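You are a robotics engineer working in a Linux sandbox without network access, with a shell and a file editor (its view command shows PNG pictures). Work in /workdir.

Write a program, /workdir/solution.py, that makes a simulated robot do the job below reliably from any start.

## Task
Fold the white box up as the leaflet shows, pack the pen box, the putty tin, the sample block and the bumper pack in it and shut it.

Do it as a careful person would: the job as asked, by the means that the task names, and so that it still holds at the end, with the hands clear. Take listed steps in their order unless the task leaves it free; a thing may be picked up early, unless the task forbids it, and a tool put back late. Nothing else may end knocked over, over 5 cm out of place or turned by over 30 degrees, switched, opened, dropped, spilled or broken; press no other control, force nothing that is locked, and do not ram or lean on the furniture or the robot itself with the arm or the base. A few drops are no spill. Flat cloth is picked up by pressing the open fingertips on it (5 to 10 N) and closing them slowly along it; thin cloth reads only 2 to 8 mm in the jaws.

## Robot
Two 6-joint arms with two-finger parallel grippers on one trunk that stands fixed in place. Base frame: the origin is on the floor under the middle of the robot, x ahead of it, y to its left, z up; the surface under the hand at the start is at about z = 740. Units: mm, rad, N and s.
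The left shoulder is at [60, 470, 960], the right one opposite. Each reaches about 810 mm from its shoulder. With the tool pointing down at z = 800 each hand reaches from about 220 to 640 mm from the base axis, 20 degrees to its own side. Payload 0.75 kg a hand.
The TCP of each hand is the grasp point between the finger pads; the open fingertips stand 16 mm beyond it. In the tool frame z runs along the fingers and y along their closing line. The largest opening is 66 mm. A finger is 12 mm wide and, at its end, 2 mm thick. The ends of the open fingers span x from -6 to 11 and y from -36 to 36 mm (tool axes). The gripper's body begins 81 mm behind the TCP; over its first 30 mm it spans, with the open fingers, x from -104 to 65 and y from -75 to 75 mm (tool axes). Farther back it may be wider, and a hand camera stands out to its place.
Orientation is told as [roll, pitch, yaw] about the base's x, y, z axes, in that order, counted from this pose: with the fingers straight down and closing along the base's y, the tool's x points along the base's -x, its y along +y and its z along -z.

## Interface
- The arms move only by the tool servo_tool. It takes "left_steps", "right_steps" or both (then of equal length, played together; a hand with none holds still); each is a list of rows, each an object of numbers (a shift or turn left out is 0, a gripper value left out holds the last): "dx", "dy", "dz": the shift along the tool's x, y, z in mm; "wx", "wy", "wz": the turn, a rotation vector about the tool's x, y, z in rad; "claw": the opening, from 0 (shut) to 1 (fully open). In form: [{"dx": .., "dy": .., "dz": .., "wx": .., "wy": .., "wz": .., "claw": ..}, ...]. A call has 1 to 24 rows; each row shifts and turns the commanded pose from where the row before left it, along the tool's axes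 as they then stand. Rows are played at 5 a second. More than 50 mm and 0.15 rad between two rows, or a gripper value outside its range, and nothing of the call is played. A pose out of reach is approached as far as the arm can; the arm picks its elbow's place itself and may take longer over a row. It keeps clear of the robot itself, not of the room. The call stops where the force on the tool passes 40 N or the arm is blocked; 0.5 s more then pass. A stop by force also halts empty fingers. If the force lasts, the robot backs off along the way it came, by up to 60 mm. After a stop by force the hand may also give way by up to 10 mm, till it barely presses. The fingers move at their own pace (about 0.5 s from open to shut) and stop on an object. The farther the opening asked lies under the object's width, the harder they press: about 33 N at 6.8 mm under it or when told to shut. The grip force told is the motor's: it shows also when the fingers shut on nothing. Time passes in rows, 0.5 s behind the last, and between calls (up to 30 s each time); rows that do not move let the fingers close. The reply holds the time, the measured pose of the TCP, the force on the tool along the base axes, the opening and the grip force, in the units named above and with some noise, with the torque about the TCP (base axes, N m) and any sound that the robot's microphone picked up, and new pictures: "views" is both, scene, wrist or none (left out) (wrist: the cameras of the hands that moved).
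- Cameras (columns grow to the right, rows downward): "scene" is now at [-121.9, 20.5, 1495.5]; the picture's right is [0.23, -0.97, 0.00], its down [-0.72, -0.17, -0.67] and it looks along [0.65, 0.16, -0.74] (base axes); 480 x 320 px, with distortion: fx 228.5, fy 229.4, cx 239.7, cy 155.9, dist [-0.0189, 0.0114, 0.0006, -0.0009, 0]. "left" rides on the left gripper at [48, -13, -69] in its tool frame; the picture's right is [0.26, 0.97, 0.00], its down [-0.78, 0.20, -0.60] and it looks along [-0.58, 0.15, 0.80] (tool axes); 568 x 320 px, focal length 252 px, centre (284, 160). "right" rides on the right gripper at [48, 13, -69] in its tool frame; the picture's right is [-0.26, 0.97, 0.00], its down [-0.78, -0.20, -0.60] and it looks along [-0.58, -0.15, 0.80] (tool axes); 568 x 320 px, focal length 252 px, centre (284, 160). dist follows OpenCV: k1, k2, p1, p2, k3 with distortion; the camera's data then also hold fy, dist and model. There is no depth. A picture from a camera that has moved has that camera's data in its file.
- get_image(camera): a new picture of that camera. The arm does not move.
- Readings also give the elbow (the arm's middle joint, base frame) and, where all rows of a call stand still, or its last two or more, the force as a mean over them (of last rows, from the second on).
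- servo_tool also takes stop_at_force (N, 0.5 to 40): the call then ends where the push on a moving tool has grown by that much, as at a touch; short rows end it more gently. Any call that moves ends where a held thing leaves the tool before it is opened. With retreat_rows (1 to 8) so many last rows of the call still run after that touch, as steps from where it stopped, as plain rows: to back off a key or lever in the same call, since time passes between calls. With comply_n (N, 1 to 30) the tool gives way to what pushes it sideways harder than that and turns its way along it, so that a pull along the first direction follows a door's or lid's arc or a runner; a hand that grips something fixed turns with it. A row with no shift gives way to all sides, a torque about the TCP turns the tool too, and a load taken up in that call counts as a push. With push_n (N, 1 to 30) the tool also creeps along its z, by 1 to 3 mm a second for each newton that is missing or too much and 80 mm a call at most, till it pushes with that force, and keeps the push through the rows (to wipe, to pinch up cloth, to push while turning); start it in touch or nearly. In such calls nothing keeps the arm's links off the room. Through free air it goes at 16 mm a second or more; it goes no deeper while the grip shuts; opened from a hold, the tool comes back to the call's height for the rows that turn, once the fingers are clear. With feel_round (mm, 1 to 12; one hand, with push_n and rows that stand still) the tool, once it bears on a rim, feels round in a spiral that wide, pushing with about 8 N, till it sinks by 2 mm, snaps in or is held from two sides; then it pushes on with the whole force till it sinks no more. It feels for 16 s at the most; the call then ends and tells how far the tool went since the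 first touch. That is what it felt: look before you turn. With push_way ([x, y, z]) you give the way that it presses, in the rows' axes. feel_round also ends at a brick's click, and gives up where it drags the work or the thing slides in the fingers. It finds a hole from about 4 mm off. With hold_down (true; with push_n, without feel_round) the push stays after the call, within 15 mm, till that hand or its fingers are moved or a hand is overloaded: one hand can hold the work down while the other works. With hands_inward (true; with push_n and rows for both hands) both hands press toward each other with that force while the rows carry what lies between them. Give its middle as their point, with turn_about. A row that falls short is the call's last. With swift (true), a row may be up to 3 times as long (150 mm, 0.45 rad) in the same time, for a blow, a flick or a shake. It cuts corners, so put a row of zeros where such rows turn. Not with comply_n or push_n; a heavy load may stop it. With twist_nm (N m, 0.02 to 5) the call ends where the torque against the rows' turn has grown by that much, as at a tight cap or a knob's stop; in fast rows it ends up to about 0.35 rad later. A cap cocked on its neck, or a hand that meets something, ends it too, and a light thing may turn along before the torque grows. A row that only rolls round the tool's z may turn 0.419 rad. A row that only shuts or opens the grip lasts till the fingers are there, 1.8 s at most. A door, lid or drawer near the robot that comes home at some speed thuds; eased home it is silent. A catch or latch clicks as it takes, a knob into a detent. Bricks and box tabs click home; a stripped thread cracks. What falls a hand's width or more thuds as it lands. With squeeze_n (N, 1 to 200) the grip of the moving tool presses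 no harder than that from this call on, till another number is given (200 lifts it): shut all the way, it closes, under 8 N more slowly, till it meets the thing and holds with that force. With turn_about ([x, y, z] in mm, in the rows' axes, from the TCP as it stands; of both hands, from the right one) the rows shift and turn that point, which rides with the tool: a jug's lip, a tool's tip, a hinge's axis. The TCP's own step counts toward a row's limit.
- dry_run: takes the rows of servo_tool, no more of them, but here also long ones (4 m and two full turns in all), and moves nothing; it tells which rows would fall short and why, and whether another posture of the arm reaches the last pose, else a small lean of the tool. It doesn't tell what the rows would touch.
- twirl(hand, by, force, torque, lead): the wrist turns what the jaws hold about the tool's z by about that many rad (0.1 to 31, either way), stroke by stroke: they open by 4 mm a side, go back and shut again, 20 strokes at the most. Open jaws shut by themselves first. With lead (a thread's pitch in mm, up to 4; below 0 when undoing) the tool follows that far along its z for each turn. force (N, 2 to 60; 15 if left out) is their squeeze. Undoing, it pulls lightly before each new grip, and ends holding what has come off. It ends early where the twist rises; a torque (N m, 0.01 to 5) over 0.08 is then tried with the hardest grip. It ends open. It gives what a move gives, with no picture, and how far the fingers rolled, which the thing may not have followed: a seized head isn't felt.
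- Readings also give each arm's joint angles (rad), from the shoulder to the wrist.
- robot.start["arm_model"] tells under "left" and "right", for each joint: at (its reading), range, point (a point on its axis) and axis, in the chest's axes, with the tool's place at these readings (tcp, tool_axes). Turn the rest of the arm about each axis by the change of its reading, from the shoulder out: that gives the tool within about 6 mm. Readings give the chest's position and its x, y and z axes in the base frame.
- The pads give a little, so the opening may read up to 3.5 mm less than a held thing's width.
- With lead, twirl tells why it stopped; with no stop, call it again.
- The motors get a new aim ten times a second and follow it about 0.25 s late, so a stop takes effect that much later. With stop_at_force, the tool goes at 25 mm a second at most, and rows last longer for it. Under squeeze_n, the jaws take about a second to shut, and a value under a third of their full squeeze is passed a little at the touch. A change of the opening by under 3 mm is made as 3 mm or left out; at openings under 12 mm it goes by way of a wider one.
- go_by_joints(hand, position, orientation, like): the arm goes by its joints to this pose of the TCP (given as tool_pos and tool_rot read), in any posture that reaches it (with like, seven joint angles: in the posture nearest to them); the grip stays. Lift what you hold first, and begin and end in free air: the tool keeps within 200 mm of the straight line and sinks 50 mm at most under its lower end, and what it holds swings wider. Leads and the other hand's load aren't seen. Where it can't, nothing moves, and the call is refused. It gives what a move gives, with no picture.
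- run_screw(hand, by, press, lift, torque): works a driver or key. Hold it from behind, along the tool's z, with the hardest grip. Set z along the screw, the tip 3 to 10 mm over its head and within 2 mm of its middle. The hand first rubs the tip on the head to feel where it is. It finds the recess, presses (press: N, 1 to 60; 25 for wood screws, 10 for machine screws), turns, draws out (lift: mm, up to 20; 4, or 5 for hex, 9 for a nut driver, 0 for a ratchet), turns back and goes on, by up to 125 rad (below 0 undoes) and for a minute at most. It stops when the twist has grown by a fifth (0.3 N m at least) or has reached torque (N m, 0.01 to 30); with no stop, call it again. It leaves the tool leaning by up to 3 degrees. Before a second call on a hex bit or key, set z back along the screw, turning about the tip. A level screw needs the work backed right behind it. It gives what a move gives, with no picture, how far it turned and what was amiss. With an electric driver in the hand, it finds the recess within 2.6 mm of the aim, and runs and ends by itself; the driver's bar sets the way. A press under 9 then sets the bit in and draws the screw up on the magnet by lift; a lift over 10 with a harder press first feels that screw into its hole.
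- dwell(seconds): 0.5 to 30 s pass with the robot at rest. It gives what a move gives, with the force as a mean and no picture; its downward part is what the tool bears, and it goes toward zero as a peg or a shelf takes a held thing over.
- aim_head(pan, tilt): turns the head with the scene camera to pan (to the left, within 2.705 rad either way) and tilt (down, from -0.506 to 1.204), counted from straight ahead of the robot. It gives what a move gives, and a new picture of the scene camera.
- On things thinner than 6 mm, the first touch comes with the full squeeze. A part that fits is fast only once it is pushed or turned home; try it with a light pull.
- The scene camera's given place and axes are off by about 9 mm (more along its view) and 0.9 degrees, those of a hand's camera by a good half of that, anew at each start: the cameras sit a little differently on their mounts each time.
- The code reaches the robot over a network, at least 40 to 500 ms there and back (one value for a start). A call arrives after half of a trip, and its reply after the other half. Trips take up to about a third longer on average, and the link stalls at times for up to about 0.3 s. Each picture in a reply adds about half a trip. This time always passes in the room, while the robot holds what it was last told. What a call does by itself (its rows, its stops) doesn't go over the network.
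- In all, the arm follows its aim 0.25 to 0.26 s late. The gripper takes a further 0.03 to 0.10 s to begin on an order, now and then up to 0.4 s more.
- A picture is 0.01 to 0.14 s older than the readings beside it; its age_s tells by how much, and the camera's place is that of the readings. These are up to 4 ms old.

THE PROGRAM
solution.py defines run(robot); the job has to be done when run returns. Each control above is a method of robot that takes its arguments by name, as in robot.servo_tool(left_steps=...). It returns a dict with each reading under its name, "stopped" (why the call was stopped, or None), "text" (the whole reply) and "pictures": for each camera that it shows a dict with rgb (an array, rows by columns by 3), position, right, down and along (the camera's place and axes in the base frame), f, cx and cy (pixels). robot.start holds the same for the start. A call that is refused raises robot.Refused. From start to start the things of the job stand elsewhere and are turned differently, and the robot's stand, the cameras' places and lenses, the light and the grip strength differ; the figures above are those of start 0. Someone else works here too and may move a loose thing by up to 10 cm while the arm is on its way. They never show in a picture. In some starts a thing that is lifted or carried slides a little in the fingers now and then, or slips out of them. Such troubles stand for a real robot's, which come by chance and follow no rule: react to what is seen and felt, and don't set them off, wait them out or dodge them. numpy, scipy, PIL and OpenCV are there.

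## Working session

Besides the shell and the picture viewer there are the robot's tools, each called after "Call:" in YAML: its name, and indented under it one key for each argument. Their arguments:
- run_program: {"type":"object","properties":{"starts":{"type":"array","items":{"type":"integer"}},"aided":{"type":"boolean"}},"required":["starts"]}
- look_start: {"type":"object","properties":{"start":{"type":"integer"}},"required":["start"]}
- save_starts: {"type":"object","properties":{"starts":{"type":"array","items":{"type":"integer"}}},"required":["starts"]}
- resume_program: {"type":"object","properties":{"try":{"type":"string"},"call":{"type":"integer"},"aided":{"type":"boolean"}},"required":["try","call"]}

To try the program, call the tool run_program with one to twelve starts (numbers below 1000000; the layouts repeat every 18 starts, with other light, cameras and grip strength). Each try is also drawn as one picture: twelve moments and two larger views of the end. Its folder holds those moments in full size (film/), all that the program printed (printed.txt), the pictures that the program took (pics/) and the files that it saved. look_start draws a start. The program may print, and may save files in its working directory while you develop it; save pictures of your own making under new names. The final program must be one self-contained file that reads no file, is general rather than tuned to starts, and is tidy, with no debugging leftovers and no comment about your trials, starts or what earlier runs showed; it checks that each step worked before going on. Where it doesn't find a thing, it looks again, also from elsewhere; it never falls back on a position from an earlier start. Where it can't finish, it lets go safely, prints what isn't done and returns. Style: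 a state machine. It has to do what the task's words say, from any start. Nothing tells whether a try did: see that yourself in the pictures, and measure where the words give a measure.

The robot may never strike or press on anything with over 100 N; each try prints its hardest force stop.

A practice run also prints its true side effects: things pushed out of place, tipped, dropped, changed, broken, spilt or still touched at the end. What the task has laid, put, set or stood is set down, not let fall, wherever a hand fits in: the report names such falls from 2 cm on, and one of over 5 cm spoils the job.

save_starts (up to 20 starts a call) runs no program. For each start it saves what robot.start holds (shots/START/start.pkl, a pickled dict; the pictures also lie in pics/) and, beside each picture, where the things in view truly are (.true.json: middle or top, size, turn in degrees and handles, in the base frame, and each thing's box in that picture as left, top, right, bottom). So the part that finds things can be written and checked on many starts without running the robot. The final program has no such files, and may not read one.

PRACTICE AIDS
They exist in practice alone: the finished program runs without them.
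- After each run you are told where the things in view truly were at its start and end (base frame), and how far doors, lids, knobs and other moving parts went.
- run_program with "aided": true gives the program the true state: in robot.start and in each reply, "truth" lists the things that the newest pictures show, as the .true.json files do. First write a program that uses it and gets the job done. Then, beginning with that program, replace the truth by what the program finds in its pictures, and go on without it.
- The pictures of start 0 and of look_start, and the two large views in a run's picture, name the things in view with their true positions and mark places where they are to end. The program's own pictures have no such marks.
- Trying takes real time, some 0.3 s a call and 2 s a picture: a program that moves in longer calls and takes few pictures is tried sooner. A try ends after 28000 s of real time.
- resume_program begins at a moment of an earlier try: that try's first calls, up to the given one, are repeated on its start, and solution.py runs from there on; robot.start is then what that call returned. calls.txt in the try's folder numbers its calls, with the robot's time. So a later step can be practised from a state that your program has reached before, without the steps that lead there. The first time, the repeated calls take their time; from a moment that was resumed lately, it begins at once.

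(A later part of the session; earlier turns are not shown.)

```bash
cd /workdir; cat src/65_*
```

```text
# ---------------------------------------------------------------- strokes on the card

LEANS = (20, -20, 28, -28, 10, -10, 36, -36, 43, -43)
UPRIGHT_FIRST = (0, 10, -10) + LEANS[:4] + LEANS[6:]
FLIPS = (1, -1)
OUTER, BOTH, INNER = 1, 0, -1
WALL, SPAN, GRIP = 49.5, 183.0, 18.0    # a wall's height, the base's width, how deep the jaws take a panel
SIDES = ("near side", "far side")
FRONT_EARS = ("near front ear", "far front ear")
BACK_EARS = ("near back ear", "far back ear")
WINGS = ("near wing", "far wing")


class Across:
    """Keys with the jaws across a crease. The tool leans along the crease; flip tells which finger is the outer."""

    def __init__(self, crease, along, lean, flip):
        self.crease, self.along, self.flip = crease, along, flip
        self.upright = frame(vec(0, np.sin(rad(lean)), -np.cos(rad(lean))), vec(-flip, 0, 0))

    def key(self, finger, spot, tilt, opening=JAW, standing=False, **more):
        """A fingertip at a spot of the crease's cross-section, with the hand tilted outward."""
        R = self.crease.R @ rot_y(-rad(tilt)) @ self.upright
        side = finger * self.flip
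        tip = low_corner(R, opening, side) if standing else fingertip(opening, side)
        return tip_at(self.crease((spot[0], self.along, spot[1])), R, tip, opening, **more)


def section(*panels, off=0.0):
    """In a crease's cross-section, the end of a row of panels, each given by its bend and its width."""
    angle, spot = 0.0, np.zeros(2)
    for bend, width in panels:
        angle += rad(bend)
        spot = spot + width * vec(-np.cos(angle), np.sin(angle))
    return spot + off * vec(np.sin(angle), np.cos(angle))


def under(edge, tilt, depth):
    """Where the outer fingertip is when an edge lies so far up its pad, or as far up as the table allows."""
    way = vec(np.sin(rad(tilt + 5)), -np.cos(rad(tilt + 5)))
    return edge + way * np.clip((edge[1] - 1.5) / -way[1], 0, depth)


def hold(job, arm, spot, swings=(20, 35, 0, -20), leans=(38, 30, 20, 45, 10)):
    """Press the base to the table with both fingertips."""
    if arm.holding != spot:
        point = job.box.pose()((*spot, 1.5))

        def stroke(swing, lean):
            R = leaning(arm.name, point, lean, swing=swing)
            return [tip_at(point + height * UP, R, low_corner(R), JAW) for height in (0, 60)]

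        job.approach(arm, job.plan(arm, stroke, swings, leans)[0], 60 * UP)
        job.rig.follow(arm, arm.key(push=-20 * UP))
        arm.holding = spot
    job.rig.press(arm, 27)


def drag(job, arm, points, shift, force, opening):
    """Bear down on one of these points with the fingertips and slide what lies under them."""
    def stroke(point, lean, roll):
        R = leaning(arm.name, point, lean, roll=roll)
        return [tip_at(point + by, R, low_corner(R), opening) for by in (SLACK, shift, 25 * UP)]

    start, end, _ = job.plan(arm, stroke, points, (10, 20, 30, 40, 48, 54), (0,) if opening else (0, 90, -90))
    job.approach(arm, start)
    job.rig.follow(arm, start.but(push=-0.85 * force * UP))
    job.rig.follow(arm, start.but(push=force * (0.43 * unit(shift) - UP)), end, step=6)
    job.rig.follow(arm, Key(arm.pose(), push=SLACK))
    job.leave(arm)


def grip_wall(job, arm, name, along, leans, depth=17):
    """Take a standing wall between the jaws from above. Returns the key of the grip."""
    angle = job.box.angles[name]

    def stroke(lean, flip):
        key = Across(job.box.crease(name), along, lean, flip).key(BOTH, section((angle, WALL - depth)), 90 - angle, 30)
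        return [key, key.drawn(45)]

    key, above = job.plan(arm, stroke, leans, FLIPS)
    job.approach(arm, key, above.pose.p - key.pose.p)
    pinch(job, arm, name)
    return key


def pinch(job, arm, name):
    job.rig.grip(arm, 0.0)
    require(1.0 < arm.opening() < 9.0, f"the {name} is not in the jaws")


def prying(across, width, box):
    """The keys that press a fingertip into a flat panel's edge, lift it by friction, and let it go again."""
    def key(angle, gap=0, force=(0, 0, 0)):
        return across.key(OUTER, section((angle, width + gap), off=-1.2), 8, standing=True, box=box,
                          push=across.crease.R @ rot_y(rad(angle)) @ force)

    return [key(0, 8), *(key(angle, force=(7, 0, 0.7)) for angle in (0, 2, 6, 12, 18, 24, 30, 36)), key(24, 20)]


def pry(job, arm, keys):
    """Bend a crease so far that its panel stays a little off the table. It has to be quick, since the tip creeps."""
    rig, inward = job.rig, unit(keys[1].push * (1, 1, 0))
    job.approach(arm, keys[0].shifted(UP), 18 * UP)
    rig.follow(arm, keys[0].but(push=-6 * UP))
    edge = keys[1].shifted((arm.pose().p - keys[0].pose.p) * UP)
    rig.follow(arm, edge.but(push=9 * inward - 6 * UP), edge.but(push=7 * inward - 8 * UP))
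    rig.follow(arm, *(key.shifted(arm.pose().p - keys[1].pose.p) for key in keys[1:]), step=30)


def scoop(job, arm, beside, beneath):
    """Feel for the table beside a raised edge, then slide the fingertip under the edge just clear of the table."""
    job.rig.follow(arm, beside.but(push=-8 * UP))
    clear = (3 - arm.lag()[2]) * UP
    job.rig.follow(arm, beside.shifted(clear).but(push=SLACK), beneath.shifted(clear))


def hook_side(job, arm, name):
    """Hook a finger behind a side that stands a little off the table, and fold it well over."""
    crease, s = job.box.crease(name), np.sign(PANELS[name][1][0])

    def stroke(tilt, lean, flip):
        across, keys = Across(crease, 35 * s, lean * s, flip), []
        for angle in np.linspace(job.box.angles[name], 119, 10):
            tip = under(section((angle, WALL), off=-1.5), min(tilt, 85 - angle), 17)
            push = crease.R @ rot_y(rad(angle)) @ (3 * max(np.cos(rad(angle)), 0), 0, 3.5)
            keys.append(across.key(OUTER, tip, min(tilt, 105 - angle), standing=True, push=push))
        return [keys[0].shifted(-14 * crease.R[:, 0])] + keys

    keys = job.plan(arm, stroke, (15, 8, 0), (-28, -36, -43), FLIPS)
    job.approach(arm, keys[0])
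    job.rig.follow(arm, *keys[1:])
    job.rig.wait(7)
    away = keys[-6].shifted(crease.R @ (-8, 0, 35))
    job.rig.follow(arm, *(key.but(push=SLACK) for key in (keys[-3], keys[-6], away)), step=12)
    job.box.angles[name] = 68


def fold_ear(job, arm, name, peak):
    """Sweep an ear round its crease with the shut fingers."""
    pivot, now = PANELS[name][1], job.box.angles[name]
    way = np.sign(peak - now)
    spot = vec(np.sign(pivot[0]) * 120, np.sign(pivot[1]) * 130, -9 * way)
    frames = [job.box.folded({name: angle}).frames()[name] for angle in np.linspace(now - 22 * way, peak, 12)]
    rise = 45 * np.sign(pivot[0]) * frames[0].R[:, 0]

    def stroke(slant):
        R = leaning(arm.name, frames[0](spot), *slant)
        return [tip_at(placing(spot), R, opening=0.0, push=way * placing.R[:, 2]) for placing in frames]

    slants = sorted(itertools.product((-10, 0, 10, 20, 30), (0, -15, 15)),
                    key=lambda slant: stroke(slant)[0].pose.R[:, 2] @ rise)
    keys = job.plan(arm, stroke, slants)
    job.approach(arm, keys[0], rise)
    job.rig.follow(arm, *keys[1:], step=14)
    job.rig.wait(5)
    job.rig.follow(arm, *(key.but(push=SLACK) for key in [*keys[-3:-8:-2], keys[-7].shifted(rise)]), step=16)


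def twist(job, arm, name, peak):
    """Take a wing or the flap between the jaws while the lid stands off the table, and turn it round its crease."""
    crease, s = job.box.crease(name), np.sign(PANELS[name][1][0])

    def stroke(flip, slant):
        keys = []
        for angle in np.linspace(job.box.angles[name], peak, 8):
            across = rad(np.interp(angle, (0, 90), (slant, 25)) if s else 90 - slant)
            panel = crease @ Pose(R=rot_y(rad(angle)))
            R = panel.R @ frame(vec(np.sin(across), (s or 1) * np.cos(across), 0), flip * UP)
            keys.append(tip_at(panel((-27 if s else -23, -s * 53, 0)), R, opening=0.0))
        return keys

    keys = job.plan(arm, stroke, FLIPS, (25, 15, 8) if s else UPRIGHT_FIRST)
    job.approach(arm, keys[0].but(opening=40), -45 * keys[0].pose.R[:, 2])
    pinch(job, arm, name)
    job.rig.follow(arm, *keys[1:], step=18)
    job.rig.wait(2)
    job.rig.follow(arm, *keys[-2:-5:-1], step=18)
    job.rig.grip(arm, 14)
    job.rig.follow(arm, arm.key().drawn(45), step=25)
    job.box.angles[name] = 0.55 * peak


def press_over(job, arm, name, peak):
    """Stand one finger on the lid, with the lid on the table, and draw a wing down toward it with the other."""
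    s, angles = np.sign(PANELS[name][1][0]), job.box.angles
    wide = -40 * np.cos(rad(angles[name])) - 12
    spans = [(vec(wide, 4), vec(wide + JAW, 4), down) for down in (0, 0.33, 0.66)] + [(vec(-21, 0), vec(45, 0), 1)]
    spans += [(section((angle, 28), off=-1.5) - (0, 1.5), vec(45, 0), 1) for angle in np.linspace(70, peak, 8)]

    def stroke(lean, flip):
        keys = []
        for outer, inner, down in spans:
            box = job.box.folded({crease: angles[crease] * (1 - down) for crease in ("back", "lid")})
            tilt = -deg(np.arctan2(outer[1] - inner[1], inner[0] - outer[0]))
            key = Across(box.crease(name), -25 * s, lean * s, flip).key(
                INNER, inner + (2, 1.5), tilt, min(norm(outer - inner), JAW), standing=True, box=box)
            keys.append(key.but(opening=key.opening - 2) if tilt else key)
        return keys

    keys = job.plan(arm, stroke, (25, 35, 42), FLIPS)
    job.approach(arm, keys[0], -55 * keys[0].pose.R[:, 2])
    job.rig.follow(arm, *keys[1:4], keys[3].but(push=-18 * UP), step=12)
    for key in keys[4:]:
        job.rig.follow(arm, key.but(push=7 * job.box.crease(name).R[:, 0] - 18 * UP), step=12)
    job.rig.wait(5)
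    job.rig.follow(arm, keys[-2].but(push=-10 * UP), *keys[-3:5:-1], keys[5].but(push=SLACK), step=20)
    job.leave(arm, 75 * UP)
    job.box.angles.update({name: 88, "back": 2, "lid": 2})


def sweep_lid(job, arm, back, lid):
    """Get a tilted finger under the lid's end and raise it till back wall and lid stand at these angles."""
    crease, start = job.box.crease("back"), job.box.angles
    end = "flap" if start["flap"] < 20 else "lid"

    def stroke(lean, flip):
        keys = []
        for part in np.linspace(0, 1, 9) ** 1.3:
            box = job.box.folded({name: start[name] + part * (angle - start[name])
                                  for name, angle in (("back", back), ("lid", lid))})
            edge = crease.back(box.frames()[end]((0, PANELS[end][3][:, 1].max() + 1, -1.5)))[::2]
            tilt = np.interp(box.angles["back"] + box.angles["lid"], (30, 100), (43, 6))
            tip = under(edge, tilt, 18) if part else (edge[0] + 8, max(edge[1] - 18, -1.2))
            keys.append(Across(crease, 0, lean, flip).key(OUTER, tip, tilt, standing=not part, box=box))
        return [keys[0].shifted((-30 if end == "flap" else -52) * crease.R[:, 0])] + keys

    keys = job.plan(arm, stroke, UPRIGHT_FIRST, FLIPS)
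    job.approach(arm, keys[0])
    scoop(job, arm, *keys[:2])
    job.rig.follow(arm, keys[2], step=12)
    job.rig.work(arm, *keys[3:], most=2.5)
    job.rig.wait(6)
    away = keys[5].shifted(-30 * crease.R[:, 0])
    job.rig.follow(arm, keys[8].but(push=SLACK), *keys[7:4:-1], away, away.shifted(70 * UP), step=16)
    job.box.angles.update(back=0.4 * back, lid=0.4 * lid)


def fetch_box(job):
    """If the box has left its station, slide it back by its near side."""
    off = job.station - job.box.place
    if job.box.angles["near side"] > 50 and (norm(off[:2]) > 30 or abs(off[2]) > rad(8)):
        arm, other = job.hands()
        job.rest(other)
        key = grip_wall(job, arm, "near side", 0, UPRIGHT_FIRST)
        move, job.box = job.box.moved(job.station).pose() @ job.box.pose().inverse(), job.box.moved(job.station)
        job.rig.follow(arm, Key(move @ key.pose).shifted(2 * UP))
        job.rig.grip(arm, 24)
        job.rig.follow(arm, arm.key().drawn(50), step=25)
        job.look(arm=arm)
```

```bash
cd /workdir; cat src/70_*; cat dev/harness*
```

```text
# ---------------------------------------------------------------- states: folding

FRONT_HOLD, BACK_HOLD = (0, -38), (-5, 62)


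def hold_front(job):
    hold(job, job.hands()[0], FRONT_HOLD, (45, 35), (30,))


def pinning(box, along, tilt, lean, flip):
    """The keys that set the shut fingers on the flat far side."""
    key = Across(box.crease("far side"), -along, lean, flip).key(BOTH, (-18, 1.5), tilt, 0.0, standing=True, box=box)
    return [key, key.shifted(50 * UP)]


def tipping(box, station, along, tilt, lean, flip):
    """The keys that pry the blank up about the far crease, scoop up its near edge and grip it,
    and turn the near side up while they take the box to its station."""
    def far_crease(box):
        return Across(box.crease("near side") @ Pose((SPAN, 0, 0)), along, lean, flip)

    across, width, lift = far_crease(box), SPAN + WALL, 44.0
    yield from prying(across, width, box)
    yield from (across.key(OUTER, (inward - width, -1.2), tilt, standing=True, box=box) for inward in (-16, 9))
    for angle, tilt in np.linspace((4, tilt), (lift, 40), 6)[1:]:
        yield across.key(OUTER, under(section((angle, width), off=-1.5), tilt, GRIP), tilt, box=box)
    yield across.key(BOTH, section((lift, width - GRIP)), 42, 0.0, box=box)
    for part, base, side in ((0.3, 32, 30), (0.6, 20, 58), (0.85, 9, 80), (1, 2, 94), (1, 0.7, 108), (1, 0.7, 123),
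                             (1, 0.7, 75)):
        moved = box.moved(box.place + part * (station - box.place))
        yield far_crease(moved).key(BOTH, section((base, SPAN), (side, WALL - GRIP)), 90 - base - side, 0.0, box=moved)


PINNING = (0, -10), LEANS[2:], FLIPS
TIPPING = (36, 28), UPRIGHT_FIRST[:-2], FLIPS


def first_place(box):
    """A place near the blank's, and turned as it is, at which both hands can work on it."""
    x, _, yaw = box.place
    return vec(np.clip(x, np.interp(abs(deg(yaw)), (5, 18), (442, 415)), 470), np.clip(2.5 * deg(yaw), -35, 30), yaw)


def bring_blank(job):
    """Drag the flat blank with the fingertips to where it can be lifted."""
    if job.box.angles["near side"] > 12:
        return stand_sides
    _, arm = job.hands()
    for _ in range(5):
        job.rest(job.other(arm))
        job.rest(arm)
        job.find_blank()
        shift = first_place(job.box) - job.box.place
        if abs(shift[0]) < 10 and abs(shift[1]) < 25:
            return raise_near_side
        drag(job, arm, [job.box.pose()((0, y, 1.5)) for y in (60, 120, 190)], shift, 14, JAW)
        job.box = job.box.moved(job.box.place + shift)
    raise Trouble("the blank doesn't slide")


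def raise_near_side(job):
    """With the far side pinned, pry the blank up and grip its near side; turn that up and set the box in place."""
    rig, best = job.rig, (0.0, None, None)
    for pin, along in itertools.product(job.hands(), (0, 30, -30, 60, -60)):
        pinned = functools.partial(pinning, job.box, along)
        tipped = functools.partial(tipping, job.box, job.station, along)
        ease, _ = job.obstacles(pin).easiest(pinned, PINNING)
        if ease > best[0] + 0.1:
            ease = min(ease, job.obstacles(job.other(pin)).easiest(tipped, TIPPING, best[0])[0])
        if ease > best[0] + 0.1:
            best = (ease, pin, along)
    _, pin, along = best
    require(pin, "there is no room to lift the blank")
    arm = job.other(pin)
    job.approach(pin, job.plan(pin, functools.partial(pinning, job.box, along), *PINNING)[0])
    rig.follow(pin, pin.key(push=-20 * UP))
    rig.press(pin, 23)
    pin.holding = "far side"
    job.look(arm=arm, at=(-80, along, 0))
    keys = job.plan(arm, functools.partial(tipping, job.box, job.station, along), *TIPPING)
    pry(job, arm, keys[:10])
    keys = keys[10:]
    rig.follow(arm, keys[0].shifted(20 * UP), keys[0], step=12)
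    scoop(job, arm, *keys[:2])
    rig.follow(arm, *keys[2:7], step=10)
    rig.follow(arm, keys[7], step=5, squeeze_n=200)
    pinch(job, arm, "near side")
    rig.wait(2)
    job.box.angles.update({"base": 44, "far side": 44})
    job.rest(pin)
    rig.follow(arm, *keys[8:-1], step=12)
    rig.wait(7)
    rig.follow(arm, keys[-4], keys[-1], step=14)
    rig.grip(arm, 30)
    rig.follow(arm, arm.key().drawn(50), step=25)
    job.box = job.box.moved(job.station).folded({"base": 0, "near side": 68, "far side": 20})
    angles = job.look(*SIDES, arm=arm)
    job.rest(arm)
    require(angles["near side"] > 50, "the near side doesn't stand")
    return stand_sides


def stand_sides(job):
    """Fold up the sides that don't stand yet; lifting the blank has left the far one a little off the table."""
    arm, holder = job.hands()
    for name in SIDES:
        if job.box.angles[name] <= 50:
            hold(job, holder, BACK_HOLD)
            job.look(name, arm=arm, at=0.75 * PANELS[name][1] + (0, -60, 10))
            hook_side(job, arm, name)
            angles = job.look(*SIDES, arm=arm, at=(0, -100, 20))
            require(angles[name] > 50, f"the {name} doesn't stand")
            fetch_box(job)
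    return fold_front_ears


def fold_front_ears(job):
    arm, holder = job.hands()
    hold(job, holder, BACK_HOLD)
    for name in FRONT_EARS:
        if job.box.angles[name] < 55:
            fold_ear(job, arm, name, 125)
            job.box.angles[name] = 72
    angles = job.look(*SIDES, *FRONT_EARS, arm=arm, at=(0, -90, 20))
    require(all(angles[name] > 55 for name in FRONT_EARS), "a front ear is not folded in")
    return crease_rim


def crease_rim(job):
    """Lift the blank so that a finger gets under its front end; then grip the rim and bend its crease."""
    if job.box.angles["rim"] + job.box.angles["inner"] > 40:
        return roll_front
    rig, (arm, helper) = job.rig, job.hands()

    def stroke(lean, flip):
        across = Across(job.box.crease("front"), 0, lean, flip)
        keys = [across.key(OUTER, (u, -1.2), 45, standing=True) for u in (-121, -91)]
        keys += [across.key(OUTER, section((front, 49.1), (8, beyond), off=off), 45)
                 for front, beyond, off in ((15, 37, -6), (25, 20, -6), (32, 1.5, -2))]
        keys.append(across.key(BOTH, section((32, 49.1), (8, 1.5)), 45, 0.0))
        return keys + [across.key(BOTH, section((front, 49.1), (rim, 1.5)), 85 - front - rim, 0.0) for front, rim in (
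            (26, 30), (20, 50), (14, 70), (10, 90), (8, 105), (8, 114), (12, 85), (18, 60))]

    job.rest(arm)
    gripped = grip_wall(job, helper, "near side", -30, LEANS, 16)
    rig.follow(helper, helper.key().shifted(42 * UP))
    option = job.best(arm, stroke, UPRIGHT_FIRST, FLIPS)
    keys = stroke(*option)
    job.approach(arm, keys[0].shifted(3 * UP))
    rig.follow(arm, keys[1].shifted(3 * UP), keys[1].but(push=-10 * UP))
    rig.follow(helper, gripped.but(opening=None).shifted(15 * UP))
    rig.grip(helper, 30)
    rig.follow(helper, helper.key().drawn(45), step=12)
    hold(job, helper, BACK_HOLD)
    job.look()
    keys = stroke(*option)
    rig.follow(arm, arm.key(push=1.5 * (job.box.crease("front").R[:, 0] + UP)).shifted(8 * UP), *keys[2:5], step=10)
    rig.work(arm, keys[4], most=8)
    rig.follow(arm, keys[5], step=4.5, squeeze_n=200)
    pinch(job, arm, "rim")
    rig.work(arm, *keys[6:12], most=4)
    rig.wait(7)
    rig.work(arm, *keys[12:], most=2)
    rig.follow(arm, arm.key(opening=20, push=SLACK), arm.key(), arm.key(), arm.key().drawn(65), step=25)
    job.box.angles.update(front=15, rim=63)
    angles = job.look(*SIDES, "front", "rim", "inner", arm=arm, at=(0, -110, 20))
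    require(angles["rim"] + angles["inner"] > 40, "the rim is not creased")
    return roll_front


def roll_front(job):
    """Stand the front wall up against the ears, push the sides upright, and roll the inner wall over the ears."""
    if job.box.angles["front"] > 80 and job.box.angles["rim"] + job.box.angles["inner"] > 165:
        return lock_front
    rig, (arm, helper) = job.rig, job.hands()

    def clamping(lean, flip):
        across = Across(job.box.crease("near side"), 60, lean, flip)
        return [across.key(INNER, (28, 1.5), -8, opening, standing=True) for opening in (JAW, 26)]

    def raising(flip):
        crease, keys = job.box.crease("front"), []
        start = job.box.angles["front"]
        for angle in [start - 3] + [angle for angle in (25, 40, 55, 68, 78, 85, 89) if angle > min(start, 50)]:
            tilt = np.interp(angle, (40, 90), (35, -6))
            across = Across(crease, 30, np.interp(tilt, (-6, 10, 35), (-22, -10, -8)), flip)
            keys.append(across.key(OUTER, under(section((angle, 50), off=-1.5), tilt, 12), tilt))
        beside = keys[0].shifted(-22 * crease.R[:, 0])
        return [beside.shifted(crease.R @ (-10, 0, 38)), beside] + keys + [across.key(OUTER, (-2, 9), -6)]

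    def poking(points):
        return lambda *slant: [tip_at(point, leaning(helper.name, points[0], *slant), opening=0.0) for point in points]

    astride, clamped = job.plan(helper, clamping, (-36, -28, -43, -20), FLIPS)
    job.approach(helper, astride, 60 * UP)
    rig.follow(helper, astride.but(push=-22 * UP), squeeze_n=200)
    rig.press(helper, 27)
    job.look()
    flip, = job.best(arm, raising, FLIPS)
    keys, crease = raising(flip), job.box.crease("front")
    job.approach(arm, keys[0], 35 * UP)
    rig.follow(arm, keys[1], step=20)
    rig.work(arm, *keys[2:-5], most=6)
    rig.follow(helper, clamped.but(push=helper.push - 2 * UP), step=3)
    rig.press(helper, 28)
    rig.work(arm, *keys[-5:-1], most=6)
    rig.follow(arm, keys[-1], keys[-1].but(push=arm.push * (1, 1, 0) - 22 * UP))
    rig.follow(arm, arm.key(opening=56, push=crease.R[:, 0] - 24 * UP), *[arm.key()] * 3, squeeze_n=10)
    rig.press(arm, 27)
    rig.follow(helper, helper.key(push=-4 * UP), astride.shifted(2 * UP).but(push=SLACK), step=3)
    job.leave(helper, 65 * UP)
    job.box.angles.update({"near side": 88, "near front ear": 90, "far front ear": 105, "front": 90, "rim": 55})
    job.look()

    for name, along in ("far side", -60), ("near side", 60):
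        keys = job.plan(helper, poking([job.box.crease(name)((u, along, 36)) for u in (-42, -28, -20, -14, -9, -5, -5)]),
                        (20, 30, 10, 40), (0, 15, -15, 30, -30), (0, 45, -45, 90))
        job.approach(helper, keys[0], 30 * UP)
        rig.work(helper, *keys[1:], most=4)
        rig.wait(3)
        rig.follow(helper, keys[2].but(push=SLACK), keys[2].shifted(35 * UP), step=5)
        job.box.angles.update({name: 88, "far front ear": 90})

    roof = [job.box.folded({"rim": min(bend, 95), "inner": max(bend - 95, 0)}).frames()["inner"]((60, -182.3, -4))
            for bend in (48, 65, 85, 105, 125, 140, 152, 162)]
    keys = job.plan(helper, poking(roof), (45, 50, 40), (-20, -10, -30, 0), (-60, -45, -80, 0, 100, 130))
    job.approach(helper, keys[0], 20 * UP)
    rig.work(helper, *keys[1:], most=7)

    def closing(opening):
        across = Across(job.box.crease("front"), 30, -22, flip)
        return across.key(INNER, (opening - 1.5, 1.5), -np.interp(opening, (10, 64), (0, 6)), opening, standing=True)

    off = job.box.pose().R @ ((arm.aim().p - closing(64).pose.p) @ job.box.pose().R * (1, 0, 1))
    for openings in ((58, 52, 46, 40), (34, 28, 24, 20)):
        with contextlib.suppress(Slipped):    # the wall may snap ahead of the finger
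            rig.follow(arm, *(closing(gap).shifted(off).but(push=-18 * UP) for gap in openings), squeeze_n=200)
    job.leave(helper, crease.R @ (25, 0, 45))
    for opening in (16, 12.5, 6, 0):
        with contextlib.suppress(Slipped):
            rig.follow(arm, closing(max(opening, 9.7)).shifted(off).but(opening=opening, push=-10 * UP))
    rig.wait(1)
    rolled = 6.5 < arm.opening() < 13
    rig.follow(arm, arm.key(opening=33, push=SLACK), arm.key(), arm.key())
    job.leave(arm, 60 * UP)
    require(rolled, "the inner wall is not rolled over the ears")
    job.box.angles.update(rim=80, inner=99)
    return lock_front


def lock_front(job):
    """Pinch the double wall and stroke it down, so that its tabs find their slots; press the rim till they click."""
    rig, (arm, helper) = job.rig, job.hands()
    job.look(*SIDES, arm=helper, at=(0, 0, 20))

    def pinching(lean, flip):
        return [Across(job.box.crease("front"), 0, lean, flip).key(BOTH, (3.3, 21), 0, 36)]

    def pressing(x, lean, flip):
        R = job.box.pose().R @ frame(vec(np.sin(rad(lean)), 0, -np.cos(rad(lean))), vec(flip, 0, 0))
        return [tip_at(job.box.pose()((x, -89, 56)), R, opening=0.0)]

    job.rest(helper)
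    job.approach(arm, *job.plan(arm, pinching, (-10, -20, 0), FLIPS), 45 * UP)
    rig.grip(arm, 0.0, 14)
    rig.wait(1)
    with contextlib.suppress(Slipped):
        rig.follow(arm, arm.key(push=-16 * UP).shifted(-2 * UP))
    rig.grip(arm, 30)
    job.leave(arm, 50 * UP)
    for x in (0, -40, 40):
        key, = job.plan(arm, pressing, (x,), (10, 20, 0), FLIPS)
        job.approach(arm, key, 15 * UP)
        rig.follow(arm, *(key.but(push=-force * UP).shifted(-4 * UP) for force in (6, 12, 18, 24)))
        rig.press(arm, 27)
        job.leave(arm, 40 * UP)
        if rig.clicks >= 2:
            break
    job.box.angles.update(front=89.4, rim=87.4, inner=92)
    angles = job.look(*SIDES, arm=helper, at=(0, 0, 20))
    require(rig.clicks, "the tabs haven't clicked home")
    require(all(angles[name] > 82 for name in SIDES), "the front wall doesn't hold the sides")
    return fold_back_ears


def fold_back_ears(job):
    _, arm = job.hands()
    job.rest(arm)
    hold_front(job)
    job.look(arm=arm, at=(0, 110, 20))
    for name in BACK_EARS:
        if job.box.angles[name] < 86:
            fold_ear(job, arm, name, 162)
            job.box.angles[name] = 94
    angles = job.look(*BACK_EARS, arm=arm, at=(0, 110, 20))
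    require(all(angles[name] > 86 for name in BACK_EARS), "a back ear is not folded in")
    return raise_back


def raise_back(job):
    """Pry the lid's end off the table, then swing lid and back wall up."""
    rig, (_, arm) = job.rig, job.hands()
    hold_front(job)
    angles = job.look("back", "lid", "flap", arm=arm, at=(0, 300, 10))
    if angles["back"] + angles["lid"] < 4:
        pry(job, arm, job.plan(arm, lambda *option: prying(Across(job.box.crease("lid"), 0, *option), 223.2, job.box),
                               UPRIGHT_FIRST, FLIPS))
        job.box.angles.update(lid=5)
        angles = job.look("back", "lid", "flap", arm=arm, at=(0, 300, 10))
        require(angles["back"] + angles["lid"] > 2.5, "the lid doesn't come off the table")
    if angles["back"] + angles["lid"] <= 30:
        sweep_lid(job, arm, 62, 44)
        angles = job.look("back", "lid", "flap", *WINGS, arm=arm, at=(0, 200, 80))
        require(angles["back"] + angles["lid"] > 30, "the back wall doesn't come up")
    return crease_wings


def crease_wings(job):
    _, arm = job.hands()
    hold_front(job)
    for name, peak in ("near wing", 112), ("far wing", 112), ("flap", 112):
        if job.box.angles[name] < 35:
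            twist(job, arm, name, peak)
            angles = job.look("back", "lid", name, arm=arm, at=(0, 200, 80))
            require(angles[name] > 35, f"the {name} is not creased")
    return fold_wings


def fold_wings(job):
    _, arm = job.hands()
    hold_front(job)
    for name in WINGS:
        if job.box.angles[name] < 84:
            press_over(job, arm, name, 160)
            angles = job.look("back", "lid", name, arm=arm, at=(0, 220, 20))
            require(angles[name] > 84, f"the {name} doesn't stay folded in")
    if job.box.angles["back"] < 12:
        sweep_lid(job, arm, 65, 30)
        angles = job.look("back", "lid", "flap", arm=arm, at=(0, 200, 60))
        require(angles["back"] > 12, "the back wall doesn't come up")
    return pack


def on_outside(box, name, beyond, R, side=0):
    """The key that lays a fingertip, or both, on the outer face of the lid or the flap, so far beyond its crease."""
    face = box.frames()[name]
    spot = face(PANELS[name][1] + (0, beyond, -1.5))
    return tip_at(spot, R, low_corner(R, JAW, side, -face.R[:, 2]), JAW, box=box)


def stand_lid(job):
    """With the box held by its near side, push the back wall upright and bend the lid's crease."""
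    if job.box.angles["back"] > 40:
        return shut_lid
    rig, (holder, arm) = job.rig, job.hands()
    grip_wall(job, holder, "near side", -45, (45, 36), 18)
    angles = job.look("back", "lid", "flap", arm=arm, at=(0, 180, 60))
    R = job.box.pose().R @ frame(vec(0, -np.sin(rad(55)), -np.cos(rad(55))), vec(1, 0, 0))
    way = [(angles["back"] - 8, angles["lid"], 160), (50, 25, 160), (68, 34, 150), (78, 36, 110), (86, 38, 70), (90, 42, 55)]
    way += [(75, 35, 55), (60, 25, 55), (40, 18, 55)]
    keys = [on_outside(job.box.folded({"back": back, "lid": lid}), "lid", beyond, R) for back, lid, beyond in way]
    job.approach(arm, keys[0], -30 * R[:, 2])
    rig.work(arm, *keys[1:6], most=3)
    rig.wait(7)
    rig.follow(arm, *(key.but(push=SLACK) for key in keys[6:]))
    rig.follow(arm, arm.key().drawn(30), step=20)
    rig.grip(holder, 20)
    rig.follow(holder, holder.key().drawn(70), step=25)
    job.box.angles.update(back=45, lid=18)
    angles = job.look("back", "lid", "flap", arm=holder, at=(0, 0, 30))
    require(angles["back"] > 28, "the lid doesn't stand up")
    return shut_lid


def shut_lid(job):
    """One hand swings the lid down with a finger on it and one on the back wall; the other tucks the flap in."""
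    rig, (tucker, arm) = job.rig, job.hands()

    def on_rim(y, z, **more):
        R = job.box.pose().R @ frame(vec(0, np.sin(rad(35)), -np.cos(rad(35))), vec(-1, 0, 0))
        return tip_at(job.box.pose()((0, y, z)), R, low_corner(R), JAW, **more)

    def tucking(flip):
        """One fingertip is on the lid; the other is before the flap and reaches so far in under its crease."""
        keys = []
        for lid, reach in [(job.box.angles["lid"] - 6, -30), (70, -28), *((70, reach) for reach in range(-18, 19, 6)),
                           (72, 18), (75, 16), (78, 14), (81, 12), (81, -4), (81, -24), (89.8, -24)]:
            crease = job.box.folded({"lid": lid}).crease("flap")
            R = crease.R @ frame(vec(23.5, 0, 37), vec(flip, 0, 0))
            keys.append(tip_at(crease((reach + 18.5, 0, 10.3)), R, opening=44))
        return keys

    def behind(back, lid, beyond, tilt):
        R = job.box.crease("back").R @ rot_y(-rad(tilt)) @ frame(-UP, vec(-1, 0, 0))
        return on_outside(job.box.folded({"back": back, "lid": lid}), "lid", beyond, R, INNER)

    def cornered(lid):
        below, bend = np.interp(lid, (50, 70), (16, 12)), rad(lid)
        beyond = np.sqrt(64 ** 2 - (below * np.sin(bend)) ** 2) - below * np.cos(bend) - 3 * np.tan(bend / 2) + 1
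        return behind(90, lid, beyond, deg(np.arctan2(below + beyond * np.cos(bend), beyond * np.sin(bend))))

    job.approach(tucker, on_rim(-93, 50.5))
    rig.follow(tucker, tucker.key(push=-12 * UP))
    back, lid = min(job.box.angles["back"], 70), min(job.box.angles["lid"], 32)
    job.approach(arm, behind(back - 10, lid - 5, 75, 52), 30 * job.box.pose().R[:, 1])
    rig.work(arm, behind(75, 30, 70, 52), behind(86, 40, 60, 52), cornered(52), cornered(60), most=3)
    rig.follow(tucker, on_rim(-93, 54, push=SLACK), on_rim(-150, 80))
    rig.work(arm, cornered(65), cornered(69), most=3)
    job.box.angles.update(back=90, lid=64)
    job.look("lid", "flap")
    keys = job.plan(tucker, tucking, FLIPS)
    job.approach(tucker, keys[0], -20 * keys[0].pose.R[:, 2])
    rig.follow(tucker, keys[1], step=5)
    rig.work(tucker, *keys[2:-3], most=9)
    rig.follow(tucker, keys[-3].but(push=SLACK), keys[-2], step=5)
    job.box.angles.update(lid=81, flap=93)
    angles = job.look("back", "lid", "flap")
    require(angles["flap"] > 83, "the flap is not behind the front wall")
    rig.follow(tucker, keys[-1], step=5)
    rig.follow(arm, Key(arm.pose(), push=SLACK), Key(arm.pose()).drawn(50))
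    rig.wait(8)
    job.leave(tucker)
    job.box.angles.update(lid=90, flap=90)
    return inspect


def inspect(job):
    """With the hands clear, see that the lid stays down."""
    for arm in job.arms:
        job.rest(arm)
    job.rig.wait(10)
    angles = job.look("lid", "flap", arm=job.hands()[0], at=(0, -70, 40))
    job.rest(job.hands()[0])
    require(angles["lid"] > 86, "the lid doesn't stay shut")
    return None


# ---- development harness
import pickle, base64, time, traceback
np.set_printoptions(precision=1,suppress=True,linewidth=200,legacy='1.25')
LOG=open('log.txt','w')
def note(*a): print(*a,file=LOG,flush=True)
def TRUE():
    l,r=('near','far')[::DEV.job.box.side if DEV.job and DEV.job.box else 1]
    d={'front wall':'front','wall top':'rim','inner wall':'inner','back wall':'back','lid':'lid','lid flap':'flap'}
    return {**{f'{a} {k}':f'{b} {v}' for k,v in (('side','side'),('front ear','front ear'),('back ear','back ear'),('lid wing','wing')) for a,b in(('left',l),('right',r))},**d}
SHORT=lambda n:n.replace('near ','n').replace('far ','f').replace('front ear','fe').replace('back ear','be').replace('side','s').replace('wing','w')
class DEV: n=0; truth={}; fresh=set(); job=None; snaps={}; views=[]; said={}; gauge=None; stop=None; tries=1; eyes=False; state=''
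def true_angles(fresh=False): return {v:DEV.truth['white box '+k]['now'] for k,v in TRUE().items() if 'white box '+k in (DEV.fresh if fresh else DEV.truth)}
def tsum(full=False):
    now={SHORT(k):round(v) for k,v in true_angles().items()};b=DEV.truth.get('white box')
    if b: now['B']='(%.0f,%.0f,y%.0f,t%.0f)'%(*b['centre'][:2],b['yaw'],b['tilt'])
    for n in SIZES:
        t=DEV.truth.get(n)
        if t and not full: now[n[:3]]='(%.0f,%.0f,%.0f,y%.0f,t%.0f)'%(*t['centre'],t['yaw'],t['tilt'])
    s=' '.join(f'{k}={v}' for k,v in now.items() if (v not in(0,1,-1) if full else v!=DEV.said.get(k,0)))
    DEV.said.update(now);return s
def pickled(v):
    if isinstance(v,Arm): return ('@arm',v.name)
    if isinstance(v,dict): return {pickled(k):pickled(x) for k,x in v.items()}
    if isinstance(v,list): return [pickled(x) for x in v]
    if isinstance(v,np.ndarray): return v.copy()
    if type(v).__name__ in('Pose','Box','Thing'): return ('@obj',type(v).__name__,pickled(v.__dict__))
    return v
def unpickled(v,job=None):
    if isinstance(v,tuple) and len(v) and isinstance(v[0],str) and v[0]=='@arm': return job.rig.arms[v[1]]
    if isinstance(v,tuple) and len(v) and isinstance(v[0],str) and v[0]=='@obj':
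        c=globals()[v[1]];o=c.__new__(c);o.__dict__.update(unpickled(v[2],job));getattr(o,'angles',{}).setdefault('base',0);return o
    if isinstance(v,dict): return {unpickled(k,job):unpickled(x,job) for k,x in v.items()}
    if isinstance(v,list): return [unpickled(x,job) for x in v]
    return v
def mark(name):
    job=DEV.job
    job.rig.call('dwell',seconds=0.5)
    while name in DEV.snaps: name+='+'
    DEV.snaps[name]={'n':DEV.n,'clicks':job.rig.clicks,'job':pickled({k:v for k,v in job.__dict__.items() if k!='rig'}),'arms':{h:pickled({k:v for k,v in a.__dict__.items() if k!='rig'}) for h,a in job.rig.arms.items()},'truth':dict(DEV.truth),'gauge':pickled(DEV.gauge),'state':name.rstrip('+')}
    pickle.dump(DEV.snaps,open('snaps.pkl','wb'));note('====',name,'call',DEV.n,'t',round(job.rig.reply['time']),tsum(True))
def absorb(r):
    if 'truth' in r: DEV.fresh={t['name'] for t in r['truth']};DEV.truth.update({t['name']:t for t in r['truth']})
_call=Rig.call
def _logged(self,control,**kw):
    r=_call(self,control,**kw);DEV.n+=1;absorb(r)
    extra=[l for l in r['text'].split('\n') if 'heard' in l];s=''
    for h,a in self.arms.items():
        if h+'_steps' in kw:
            m,w=a.pose(),a.aim();B=DEV.job.box.pose() if DEV.job.box else Pose();I=lambda v:','.join('%.0f'%x for x in v)
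            s+=f"{h[0].upper()}{len(kw[h+'_steps'])} {I(B.back(m(fingertip())))} e{I((m(fingertip())-w(fingertip()))@B.R)} P{I(a.push@B.R)} F{I(a.force()@B.R)} o{a.opening():.0f} g{r[h+'_grasp_force']:.0f}".replace('-0','0').replace(' P0,0,0','')
        elif a.push.any() and norm(a.force()-DEV.said.get(h,0))>3: DEV.said[h]=a.force();extra.append('[%s F%.0f,%.0f,%.0f]'%(h[0],*a.force()))
    t=tsum()
    if s or t or extra: note('',DEV.n,s or control,'STOP '+r['stopped'][:85] if r['stopped'] else '',*extra,t)
    return r
Rig.call=_logged
_view=Job.view
def _seen(self,arm=None):
    v=_view(self,arm);v.n=DEV.n;v.fresh=set(DEV.fresh)
    DEV.views.append({'n':DEV.n,'state':DEV.state,'arm':arm and arm.name,'png':cv2.imencode('.jpg',v.rgb[...,::-1],[1,97,cv2.IMWRITE_JPEG_SAMPLING_FACTOR,cv2.IMWRITE_JPEG_SAMPLING_FACTOR_444])[1],'cam':{'f':v.focal[0],'fy':v.focal[1],'cx':v.centre[0]+.5,'cy':v.centre[1]+.5,'dist':v.dist,'position':v.given.p,'along':v.given.R[:,2],'down':v.given.R[:,1]},'reply':{k:x for k,x in self.rig.reply.items() if k not in('pictures','truth','text')},'errors':{h:a.errors.copy() for h,a in self.rig.arms.items()},'head':self.head_errors.copy(),'box':pickled(self.box),'things':pickled(self.things),'leaflet':pickled(self.leaflet),'truth':dict(DEV.truth),'fresh':set(DEV.fresh),'push':arm and arm.push})
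    return v
Job.view=_seen
_best=Job.best
def _noted(self,arm,stroke,*c):
    o=_best(self,arm,stroke,*c);note('  best',arm.name[0],getattr(stroke,'func',stroke).__qualname__.replace('.<locals>',''),[x for x in o if np.isscalar(x)],round(self.obstacles(arm).ease(stroke(*o)),2));return o
Job.best=_noted
def true_box(side,fresh):
    A=[];Bp=[];Z=Box((0,0,0),side,true_angles())
    for k,v in TRUE().items():
        if 'white box '+k in fresh and PANELS[v][0]=='base': A.append(Z.crease(v).p[:2]);Bp.append(DEV.truth['white box '+k]['pivot'][:2])
    for k in ('lid','lid flap'):
        if {'white box '+k,'white box lid','white box back wall'}<=fresh: A.append(Z.crease(TRUE()[k]).p[:2]);Bp.append(DEV.truth['white box '+k]['pivot'][:2])
    b=DEV.truth['white box'];c=np.array(b['centre'][:2]);place=vec(*c,wrap(rad(b['yaw'])+(side<0)*np.pi))
    if len(A)>=3:
        A=np.array(A);Bp=np.array(Bp);a,b=A-A.mean(0),Bp-Bp.mean(0)
        yaw=np.arctan2((a[:,0]*b[:,1]-a[:,1]*b[:,0]).sum(),(a*b).sum());place=vec(*(Bp.mean(0)-rot_z(yaw)[:2,:2]@A.mean(0)),yaw)
    return Box(place,side,true_angles())
def gauged(box):
    P=DEV.gauge@box.pose();return box.moved((*P.p[:2],np.arctan2(P.R[1,0],P.R[0,0])))
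def true_thing(name):
    t=DEV.truth[name];return Thing(name,(DEV.gauge or Pose())@Pose(t['centre'],rot_z(rad(t['yaw']))))
_calibrate=calibrate
def calibrate(views,arms,box):
    r=_calibrate(views,arms,box);box=r[1]
    if DEV.truth: DEV.gauge=box.pose()@true_box(box.side,DEV.fresh).pose().inverse()
    note('  calibrated',box.place[:2],DEV.gauge and DEV.gauge(box.pose().p)-box.pose().p);return r
_track=track
def track(views,box,creases):
    s,b=_track(views,box,creases);DEV.views[-1]['track']=([v.n for v in views],creases,pickled(box));DEV.views[-1]['fit']=pickled(b);t=''
    if DEV.gauge:
        fresh=set().union(*[v.fresh for v in views]);T=gauged(true_box(box.side,fresh));DEV.views[-1]['true']=pickled(T)
        t='e%.1f,%.1f,%.1f '%(*T.pose().back(b.pose().p)[:2],deg(b.place[2]-T.place[2]))+' '.join(f"{SHORT(v)}:{b.angles[v]:.0f}/{T.angles[v]:.0f}" for k,v in TRUE().items() if 'white box '+k in fresh and abs(b.angles[v]-T.angles[v])>(4 if v in creases else 7))
    else: t='%.0f,%.0f,%.0f '%(*b.place[:2],deg(b.place[2]))+' '.join(f"{SHORT(v)}={b.angles[v]:.0f}" for v in creases)
    note('  look s%.0f'%s,t);return s,b
_find=find_thing
def find_thing(view,name,floor,spots=TABLE_TOP,near=None):
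    t=_find(view,name,floor,spots,near);DEV.views[-1]['check' if near else 'thing' if view.arm else 'find']=name
    if view.arm or not t or (name in DEV.truth and DEV.gauge and norm(t.pose.p-true_thing(name).pose.p)>12): note('  see',name[:3],'near'*bool(near),t and (t.pose.p-(true_thing(name).pose.p if name in DEV.truth else 0))[:2])
    return t
def run(robot):
    job=DEV.job=Job(robot);absorb(robot.start);state=survey;failures=collections.Counter()
    s=SNAP and pickle.loads(base64.b64decode(SNAP))
    if s and robot.start.get('time',1)>0:
        job.__dict__.update(unpickled(s['job'],job));DEV.n=s['n'];DEV.truth=s['truth'];DEV.gauge=unpickled(s['gauge']);state=globals()[s['state'].replace('raise_far_side','stand_sides')];job.rig.clicks=s.get('clicks',0)
        for h,a in job.rig.arms.items(): a.__dict__.update(unpickled(s['arms'][h],job))
    first=True;unknown=None
    while state:
        DEV.state=state.__name__
        if not first and unknown is None: mark(state.__name__)
        first=False
        if state.__name__==DEV.stop: break
        try:
            if unknown is not None: take_stock(job,unknown)
            state,unknown=state(job),None
        except (Trouble,robot.Refused) as trouble:
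            note('!!!!',DEV.state,DEV.n,repr(trouble)[:200],[f'{f.name}:{f.lineno}' for f in traceback.extract_tb(trouble.__traceback__)[1:4]],tsum(True));failures[state]+=1
            if failures[state]>=DEV.tries: job.view();job.view(job.arms[0]);job.view(job.arms[1]);break
            back_off(job);_,unknown,state=STEPS[state]
        except Exception: note('!!!!',traceback.format_exc()[-700:]);break
    else: mark('end')
    pickle.dump(DEV.views,open('views.pkl','wb'))
```

```bash
cd /workdir; ls dev; cat dev/sub.py; cat dev/dry.py; cat dev/trk.py; cat /tmp/lost.py; cat dev/sum.sh dev/log.sh
```

```text
aided.py
anvil.py
bad.py
build.py
calx.py
clamp.py
close.py
diag.py
dry.py
e.py
e2.py
fit0.pkl
fit0.py
fit1.pkl
fit1.py
fit2.py
fit3.py
fit4.py
fitk.py
fitk2.py
fitk3.py
harness.py
kin_check.py
last.sh
lib0.py
lib1.py
lib2.py
load.py
log.sh
map1.py
off.py
plot.py
pry.py
rec.py
roof.py
show.py
shut.py
sub.py
sum.sh
t1.py
t2.py
t3.py
t4.py
t5.py
the.py
thg.py
tops.py
trk.py
twist.py
wings.py
x1.py
import glob
def sub(p,*pairs):
    p=(glob.glob('/workdir/src/'+p+'*')+glob.glob('/workdir/dev/'+p+'*'))[0];s=open(p).read()
    for a,b in zip(pairs[::2],pairs[1::2]):
        if isinstance(a,tuple):
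            i=s.index(a[0]);j=s.index(a[1],i+1) if a[1] else len(s);s=s[:i]+b+s[j:]
        else:
            assert a in s,(p,a);s=s.replace(a,b)
    open(p,'w').write(s)
# kinematic dry run of the whole program: dry.py layout [x y]
import os,sys,glob,pickle,json
os.chdir('/tmp')
src=''.join(open(f).read() for f in sorted(glob.glob('/workdir/src/*.py')));open('/tmp/dry_src.py','w').write(src)
exec(compile(src,'/tmp/dry_src.py','exec'))
np.set_printoptions(precision=1,suppress=True,linewidth=200,legacy='1.25')
class Fake:
    Refused=KeyError
    def __init__(s,r): s.start=r
n=int(sys.argv[1]);T=[0,0];truth={}
for f in glob.glob(f'/workdir/shots/{n}/pics/*.true.json'):
    j=json.load(open(f))
    for t in j if isinstance(j,list) else j['things']: truth[t['name']]=t
def call(self,control,**kw):
    r=dict(self.reply);r['stopped']=None;r['text']='heard: click, click';T[1]+=1
    T[0]+=kw.get('seconds',0.8)+0.2*max([len(v) for k,v in kw.items() if k.endswith('_steps')]+[0]);r['time']=T[0]
    for h,a in self.arms.items():
        for row in kw.get(h+'_steps',[]):
            if norm([row[k] for k in('dx','dy','dz')])>50 or norm([row[k] for k in('wx','wy','wz')])>.15: import traceback;print('ROW TOO LONG',kw[h+'_steps'].index(row),[f'{f.name}:{f.lineno}' for f in traceback.extract_stack()[1:-1]])
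        r[h+'_joint angles']=np.insert(a.q,2,0);r[h+'_ft_force']=-a.push;r[h+'_opening']=a.jaws
    self.reply=r;return r
Rig.call=call
def why(job,arm,keys):
    o=job.obstacles(arm)
    for k in keys:
        q=posture(arm.name,k.pose)
        if q is None: print('  far');continue
        t,b,r=o.gaps(q,k.opening,k.box)
        if o.ease([k])<.6: print('    ',k.pose.p.round(),deg(q).round(),in_range(q),'table %.0f box %.0f(%d) rest %.0f(%d)'%(t[FINGERS:].min(),b[FINGERS:].min(),b[FINGERS:].argmin(),r.min(),r.argmin()-FINGERS))
_b=Job.best
def b2(self,arm,stroke,*c):
    try: o=_b(self,arm,stroke,*c)
    except Trouble:
        for o in list(itertools.product(*c))[:2]: print(o);why(self,arm,stroke(*o))
        raise
    e=self.obstacles(arm).ease(stroke(*o))
    if e<.9 or V: print('  ',arm.name[0],getattr(stroke,'func',stroke).__qualname__.replace('.<locals>',''),o,round(e,2))
    if e<.4 and V: why(self,arm,stroke(*o))
    return o
Job.best=b2;V=os.environ.get('V')
Job.view=lambda s,a=None:None;track=lambda v,b,c,*a,**k:(99,b);find_thing=lambda *a,near:near
def require(c,m,*a,**k):
    if not c and "room" in m: raise Trouble(m)
Job.find_blank=Job.find_things=lambda s,*a:None;Job.still_there=lambda *a:True
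def _la(self,arm,name): self.rest(self.other(arm));self.travel(arm,viewpoint(arm,self.things[name].pose.p,self.obstacles(arm),220));return self.things[name]
Job.look_at=_la
job=Job(Fake(pickle.load(open(f'/workdir/shots/{n}/start.pkl','rb'))))
for a in job.arms: a.q=a.drive=posture(a.name,REST[a.name]);a.told=REST[a.name]
b=truth['white box'];side=1 if abs(b['yaw'])<90 else -1;job.box=Box((*b['centre'][:2],wrap(rad(b['yaw'])+(side<0)*np.pi)),side)
job.things={k:Thing(k,Pose(truth[k]['centre'],rot_z(rad(truth[k]['yaw'])))) for k in SIZES}
X,Y=map(float,sys.argv[2:4]) if len(sys.argv)>3 else (420,-20)
job.leaflet=Pose(({9:632,12:620,16:640}.get(n,655),0,TABLE));job.station=vec(X,Y*side,0);job.rig.call('x');state=clear_table
print('shift',first_place(job.box)-job.box.place)
import time;t0=time.time()
while state:
    if V: print(state.__name__,round(T[0]),T[1],round(time.time()-t0))
    state=state(job)
print('done',T,time.time()-t0)
exec(open('/workdir/dev/off.py').read())
def cases(runs):
    out=[]
    for p in runs:
      for d in sorted(glob.glob(f'/workdir/runs/{p}*')):
        R={r['n']:r for r in pickle.load(open(d+'/views.pkl','rb'))};cnt=collections.Counter()
        for r in R.values():
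            if 'track' in r and len(r['track'][0])>1 and 'true' in r:
                cnt[r['state']]+=1;out.append((os.path.basename(d).replace('start',''),r['n'],f"{r['state']}{cnt[r['state']]}",[R[n] for n in r['track'][0]],r['track'][1],unpickled(r['track'][2]),unpickled(r['true'])))
    return out
def overlay(v,box,k=2,col=(255,0,0)):
    im=cv2.resize(v.rgb,None,fx=k,fy=k,interpolation=cv2.INTER_CUBIC)
    for b,c in zip(box if isinstance(box,list) else [box],[col,(0,90,255)]):
        for p in Outline(v,b.frames(),SLACK,0).pixels: cv2.circle(im,tuple(np.int32(((p+.5)*k-.5)*16)),12,c,-1,cv2.LINE_AA,4)
    return im
def one(i):
    run,n,st,vs,cr,prior,true=C[i];t=time.process_time();b=track([as_view(d) for d in vs],prior,cr)[1]
    return np.r_[(b.place-true.place)*(1,1,57.3),[b.angles[k]-true.angles[k] for k in CREASES]],time.process_time()-t,b.place,b.angles
def evaluate(show=True):
    import multiprocessing as mp
    with mp.Pool(2) as pool: res=pool.map(one,range(len(C)))
    E=np.array([r[0] for r in res]);by=collections.defaultdict(list)
    for c,e in zip(C,E): by[c[2]].append(e)
    if show:
      for st,e in by.items():
        e=np.array(e);cr=[c[4] for c in C if c[2]==st][0];w=lambda v:v[abs(v).argmax()]
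        print(f'{st:18}{len(e):2} xy rms {np.sqrt((e[:,:2]**2).sum(1).mean()):.1f} max {norm(e[:,:2],axis=1).max():.1f} yaw {abs(e[:,2]).max():.1f} ',' '.join(f"{SHORT(k)}{'*'*(k in cr)}={np.median(e[:,3+j]):.0f}/{w(e[:,3+j]):.0f}" for j,k in enumerate(CREASES) if k in cr or abs(e[:,3+j]).max()>6))
    A=np.array([abs(e[3+j]) for c,e in zip(C,E) for j,k in enumerate(CREASES) if k in c[4] and k not in('rim','inner')]);d=norm(E[:,:2],axis=1)
    print('n',len(C),'xy med %.2f p95 %.2f >3: %d'%(np.median(d),np.percentile(d,95),(d>3).sum()),'ang med %.2f >5: %d >10: %d of %d'%(np.median(A),(A>5).sum(),(A>10).sum(),len(A)),'t %.2f'%np.mean([r[1] for r in res]))
    return res
exec(open('/workdir/dev/trk.py').read())
for c in cases(['100_start27'])[::2]:
    V=[as_view(d) for d in c[3]]
    print(c[2],[(round(s),round(norm(b.place[:2]-c[6].place[:2]))) for d in ((0,0,0),(8,8,.03),(-15,15,0),(30,-20,.05),(-50,60,.2)) for s,b in [track(V,c[5].moved(c[6].place+d),c[4])]])
# usage: sum.sh n  : outcome of the last n runs
for d in $(ls -d /workdir/runs/* | tail -${1:-1}); do echo "## $(basename $d)"; grep '^!!!!' -A${2:-0} $d/log.txt | grep -v '^--' | cut -c1-330; grep '^====' $d/log.txt | tail -1; done
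# usage: log.sh [run|-] [from-state [to-state]]
d=$(ls -d /workdir/runs/${1#-}* | tail -1); echo $d
if [ -n "$2" ]; then sed -n "/^==== $2/,/^==== ${3:-zzz}/p" $d/log.txt; else cat $d/log.txt; fi | tr -s ' ' | sed -E "${K:-s/ (sam|bum|pen|put)=\([^)]*\)//g}" | cut -c1-${W:-170}
```

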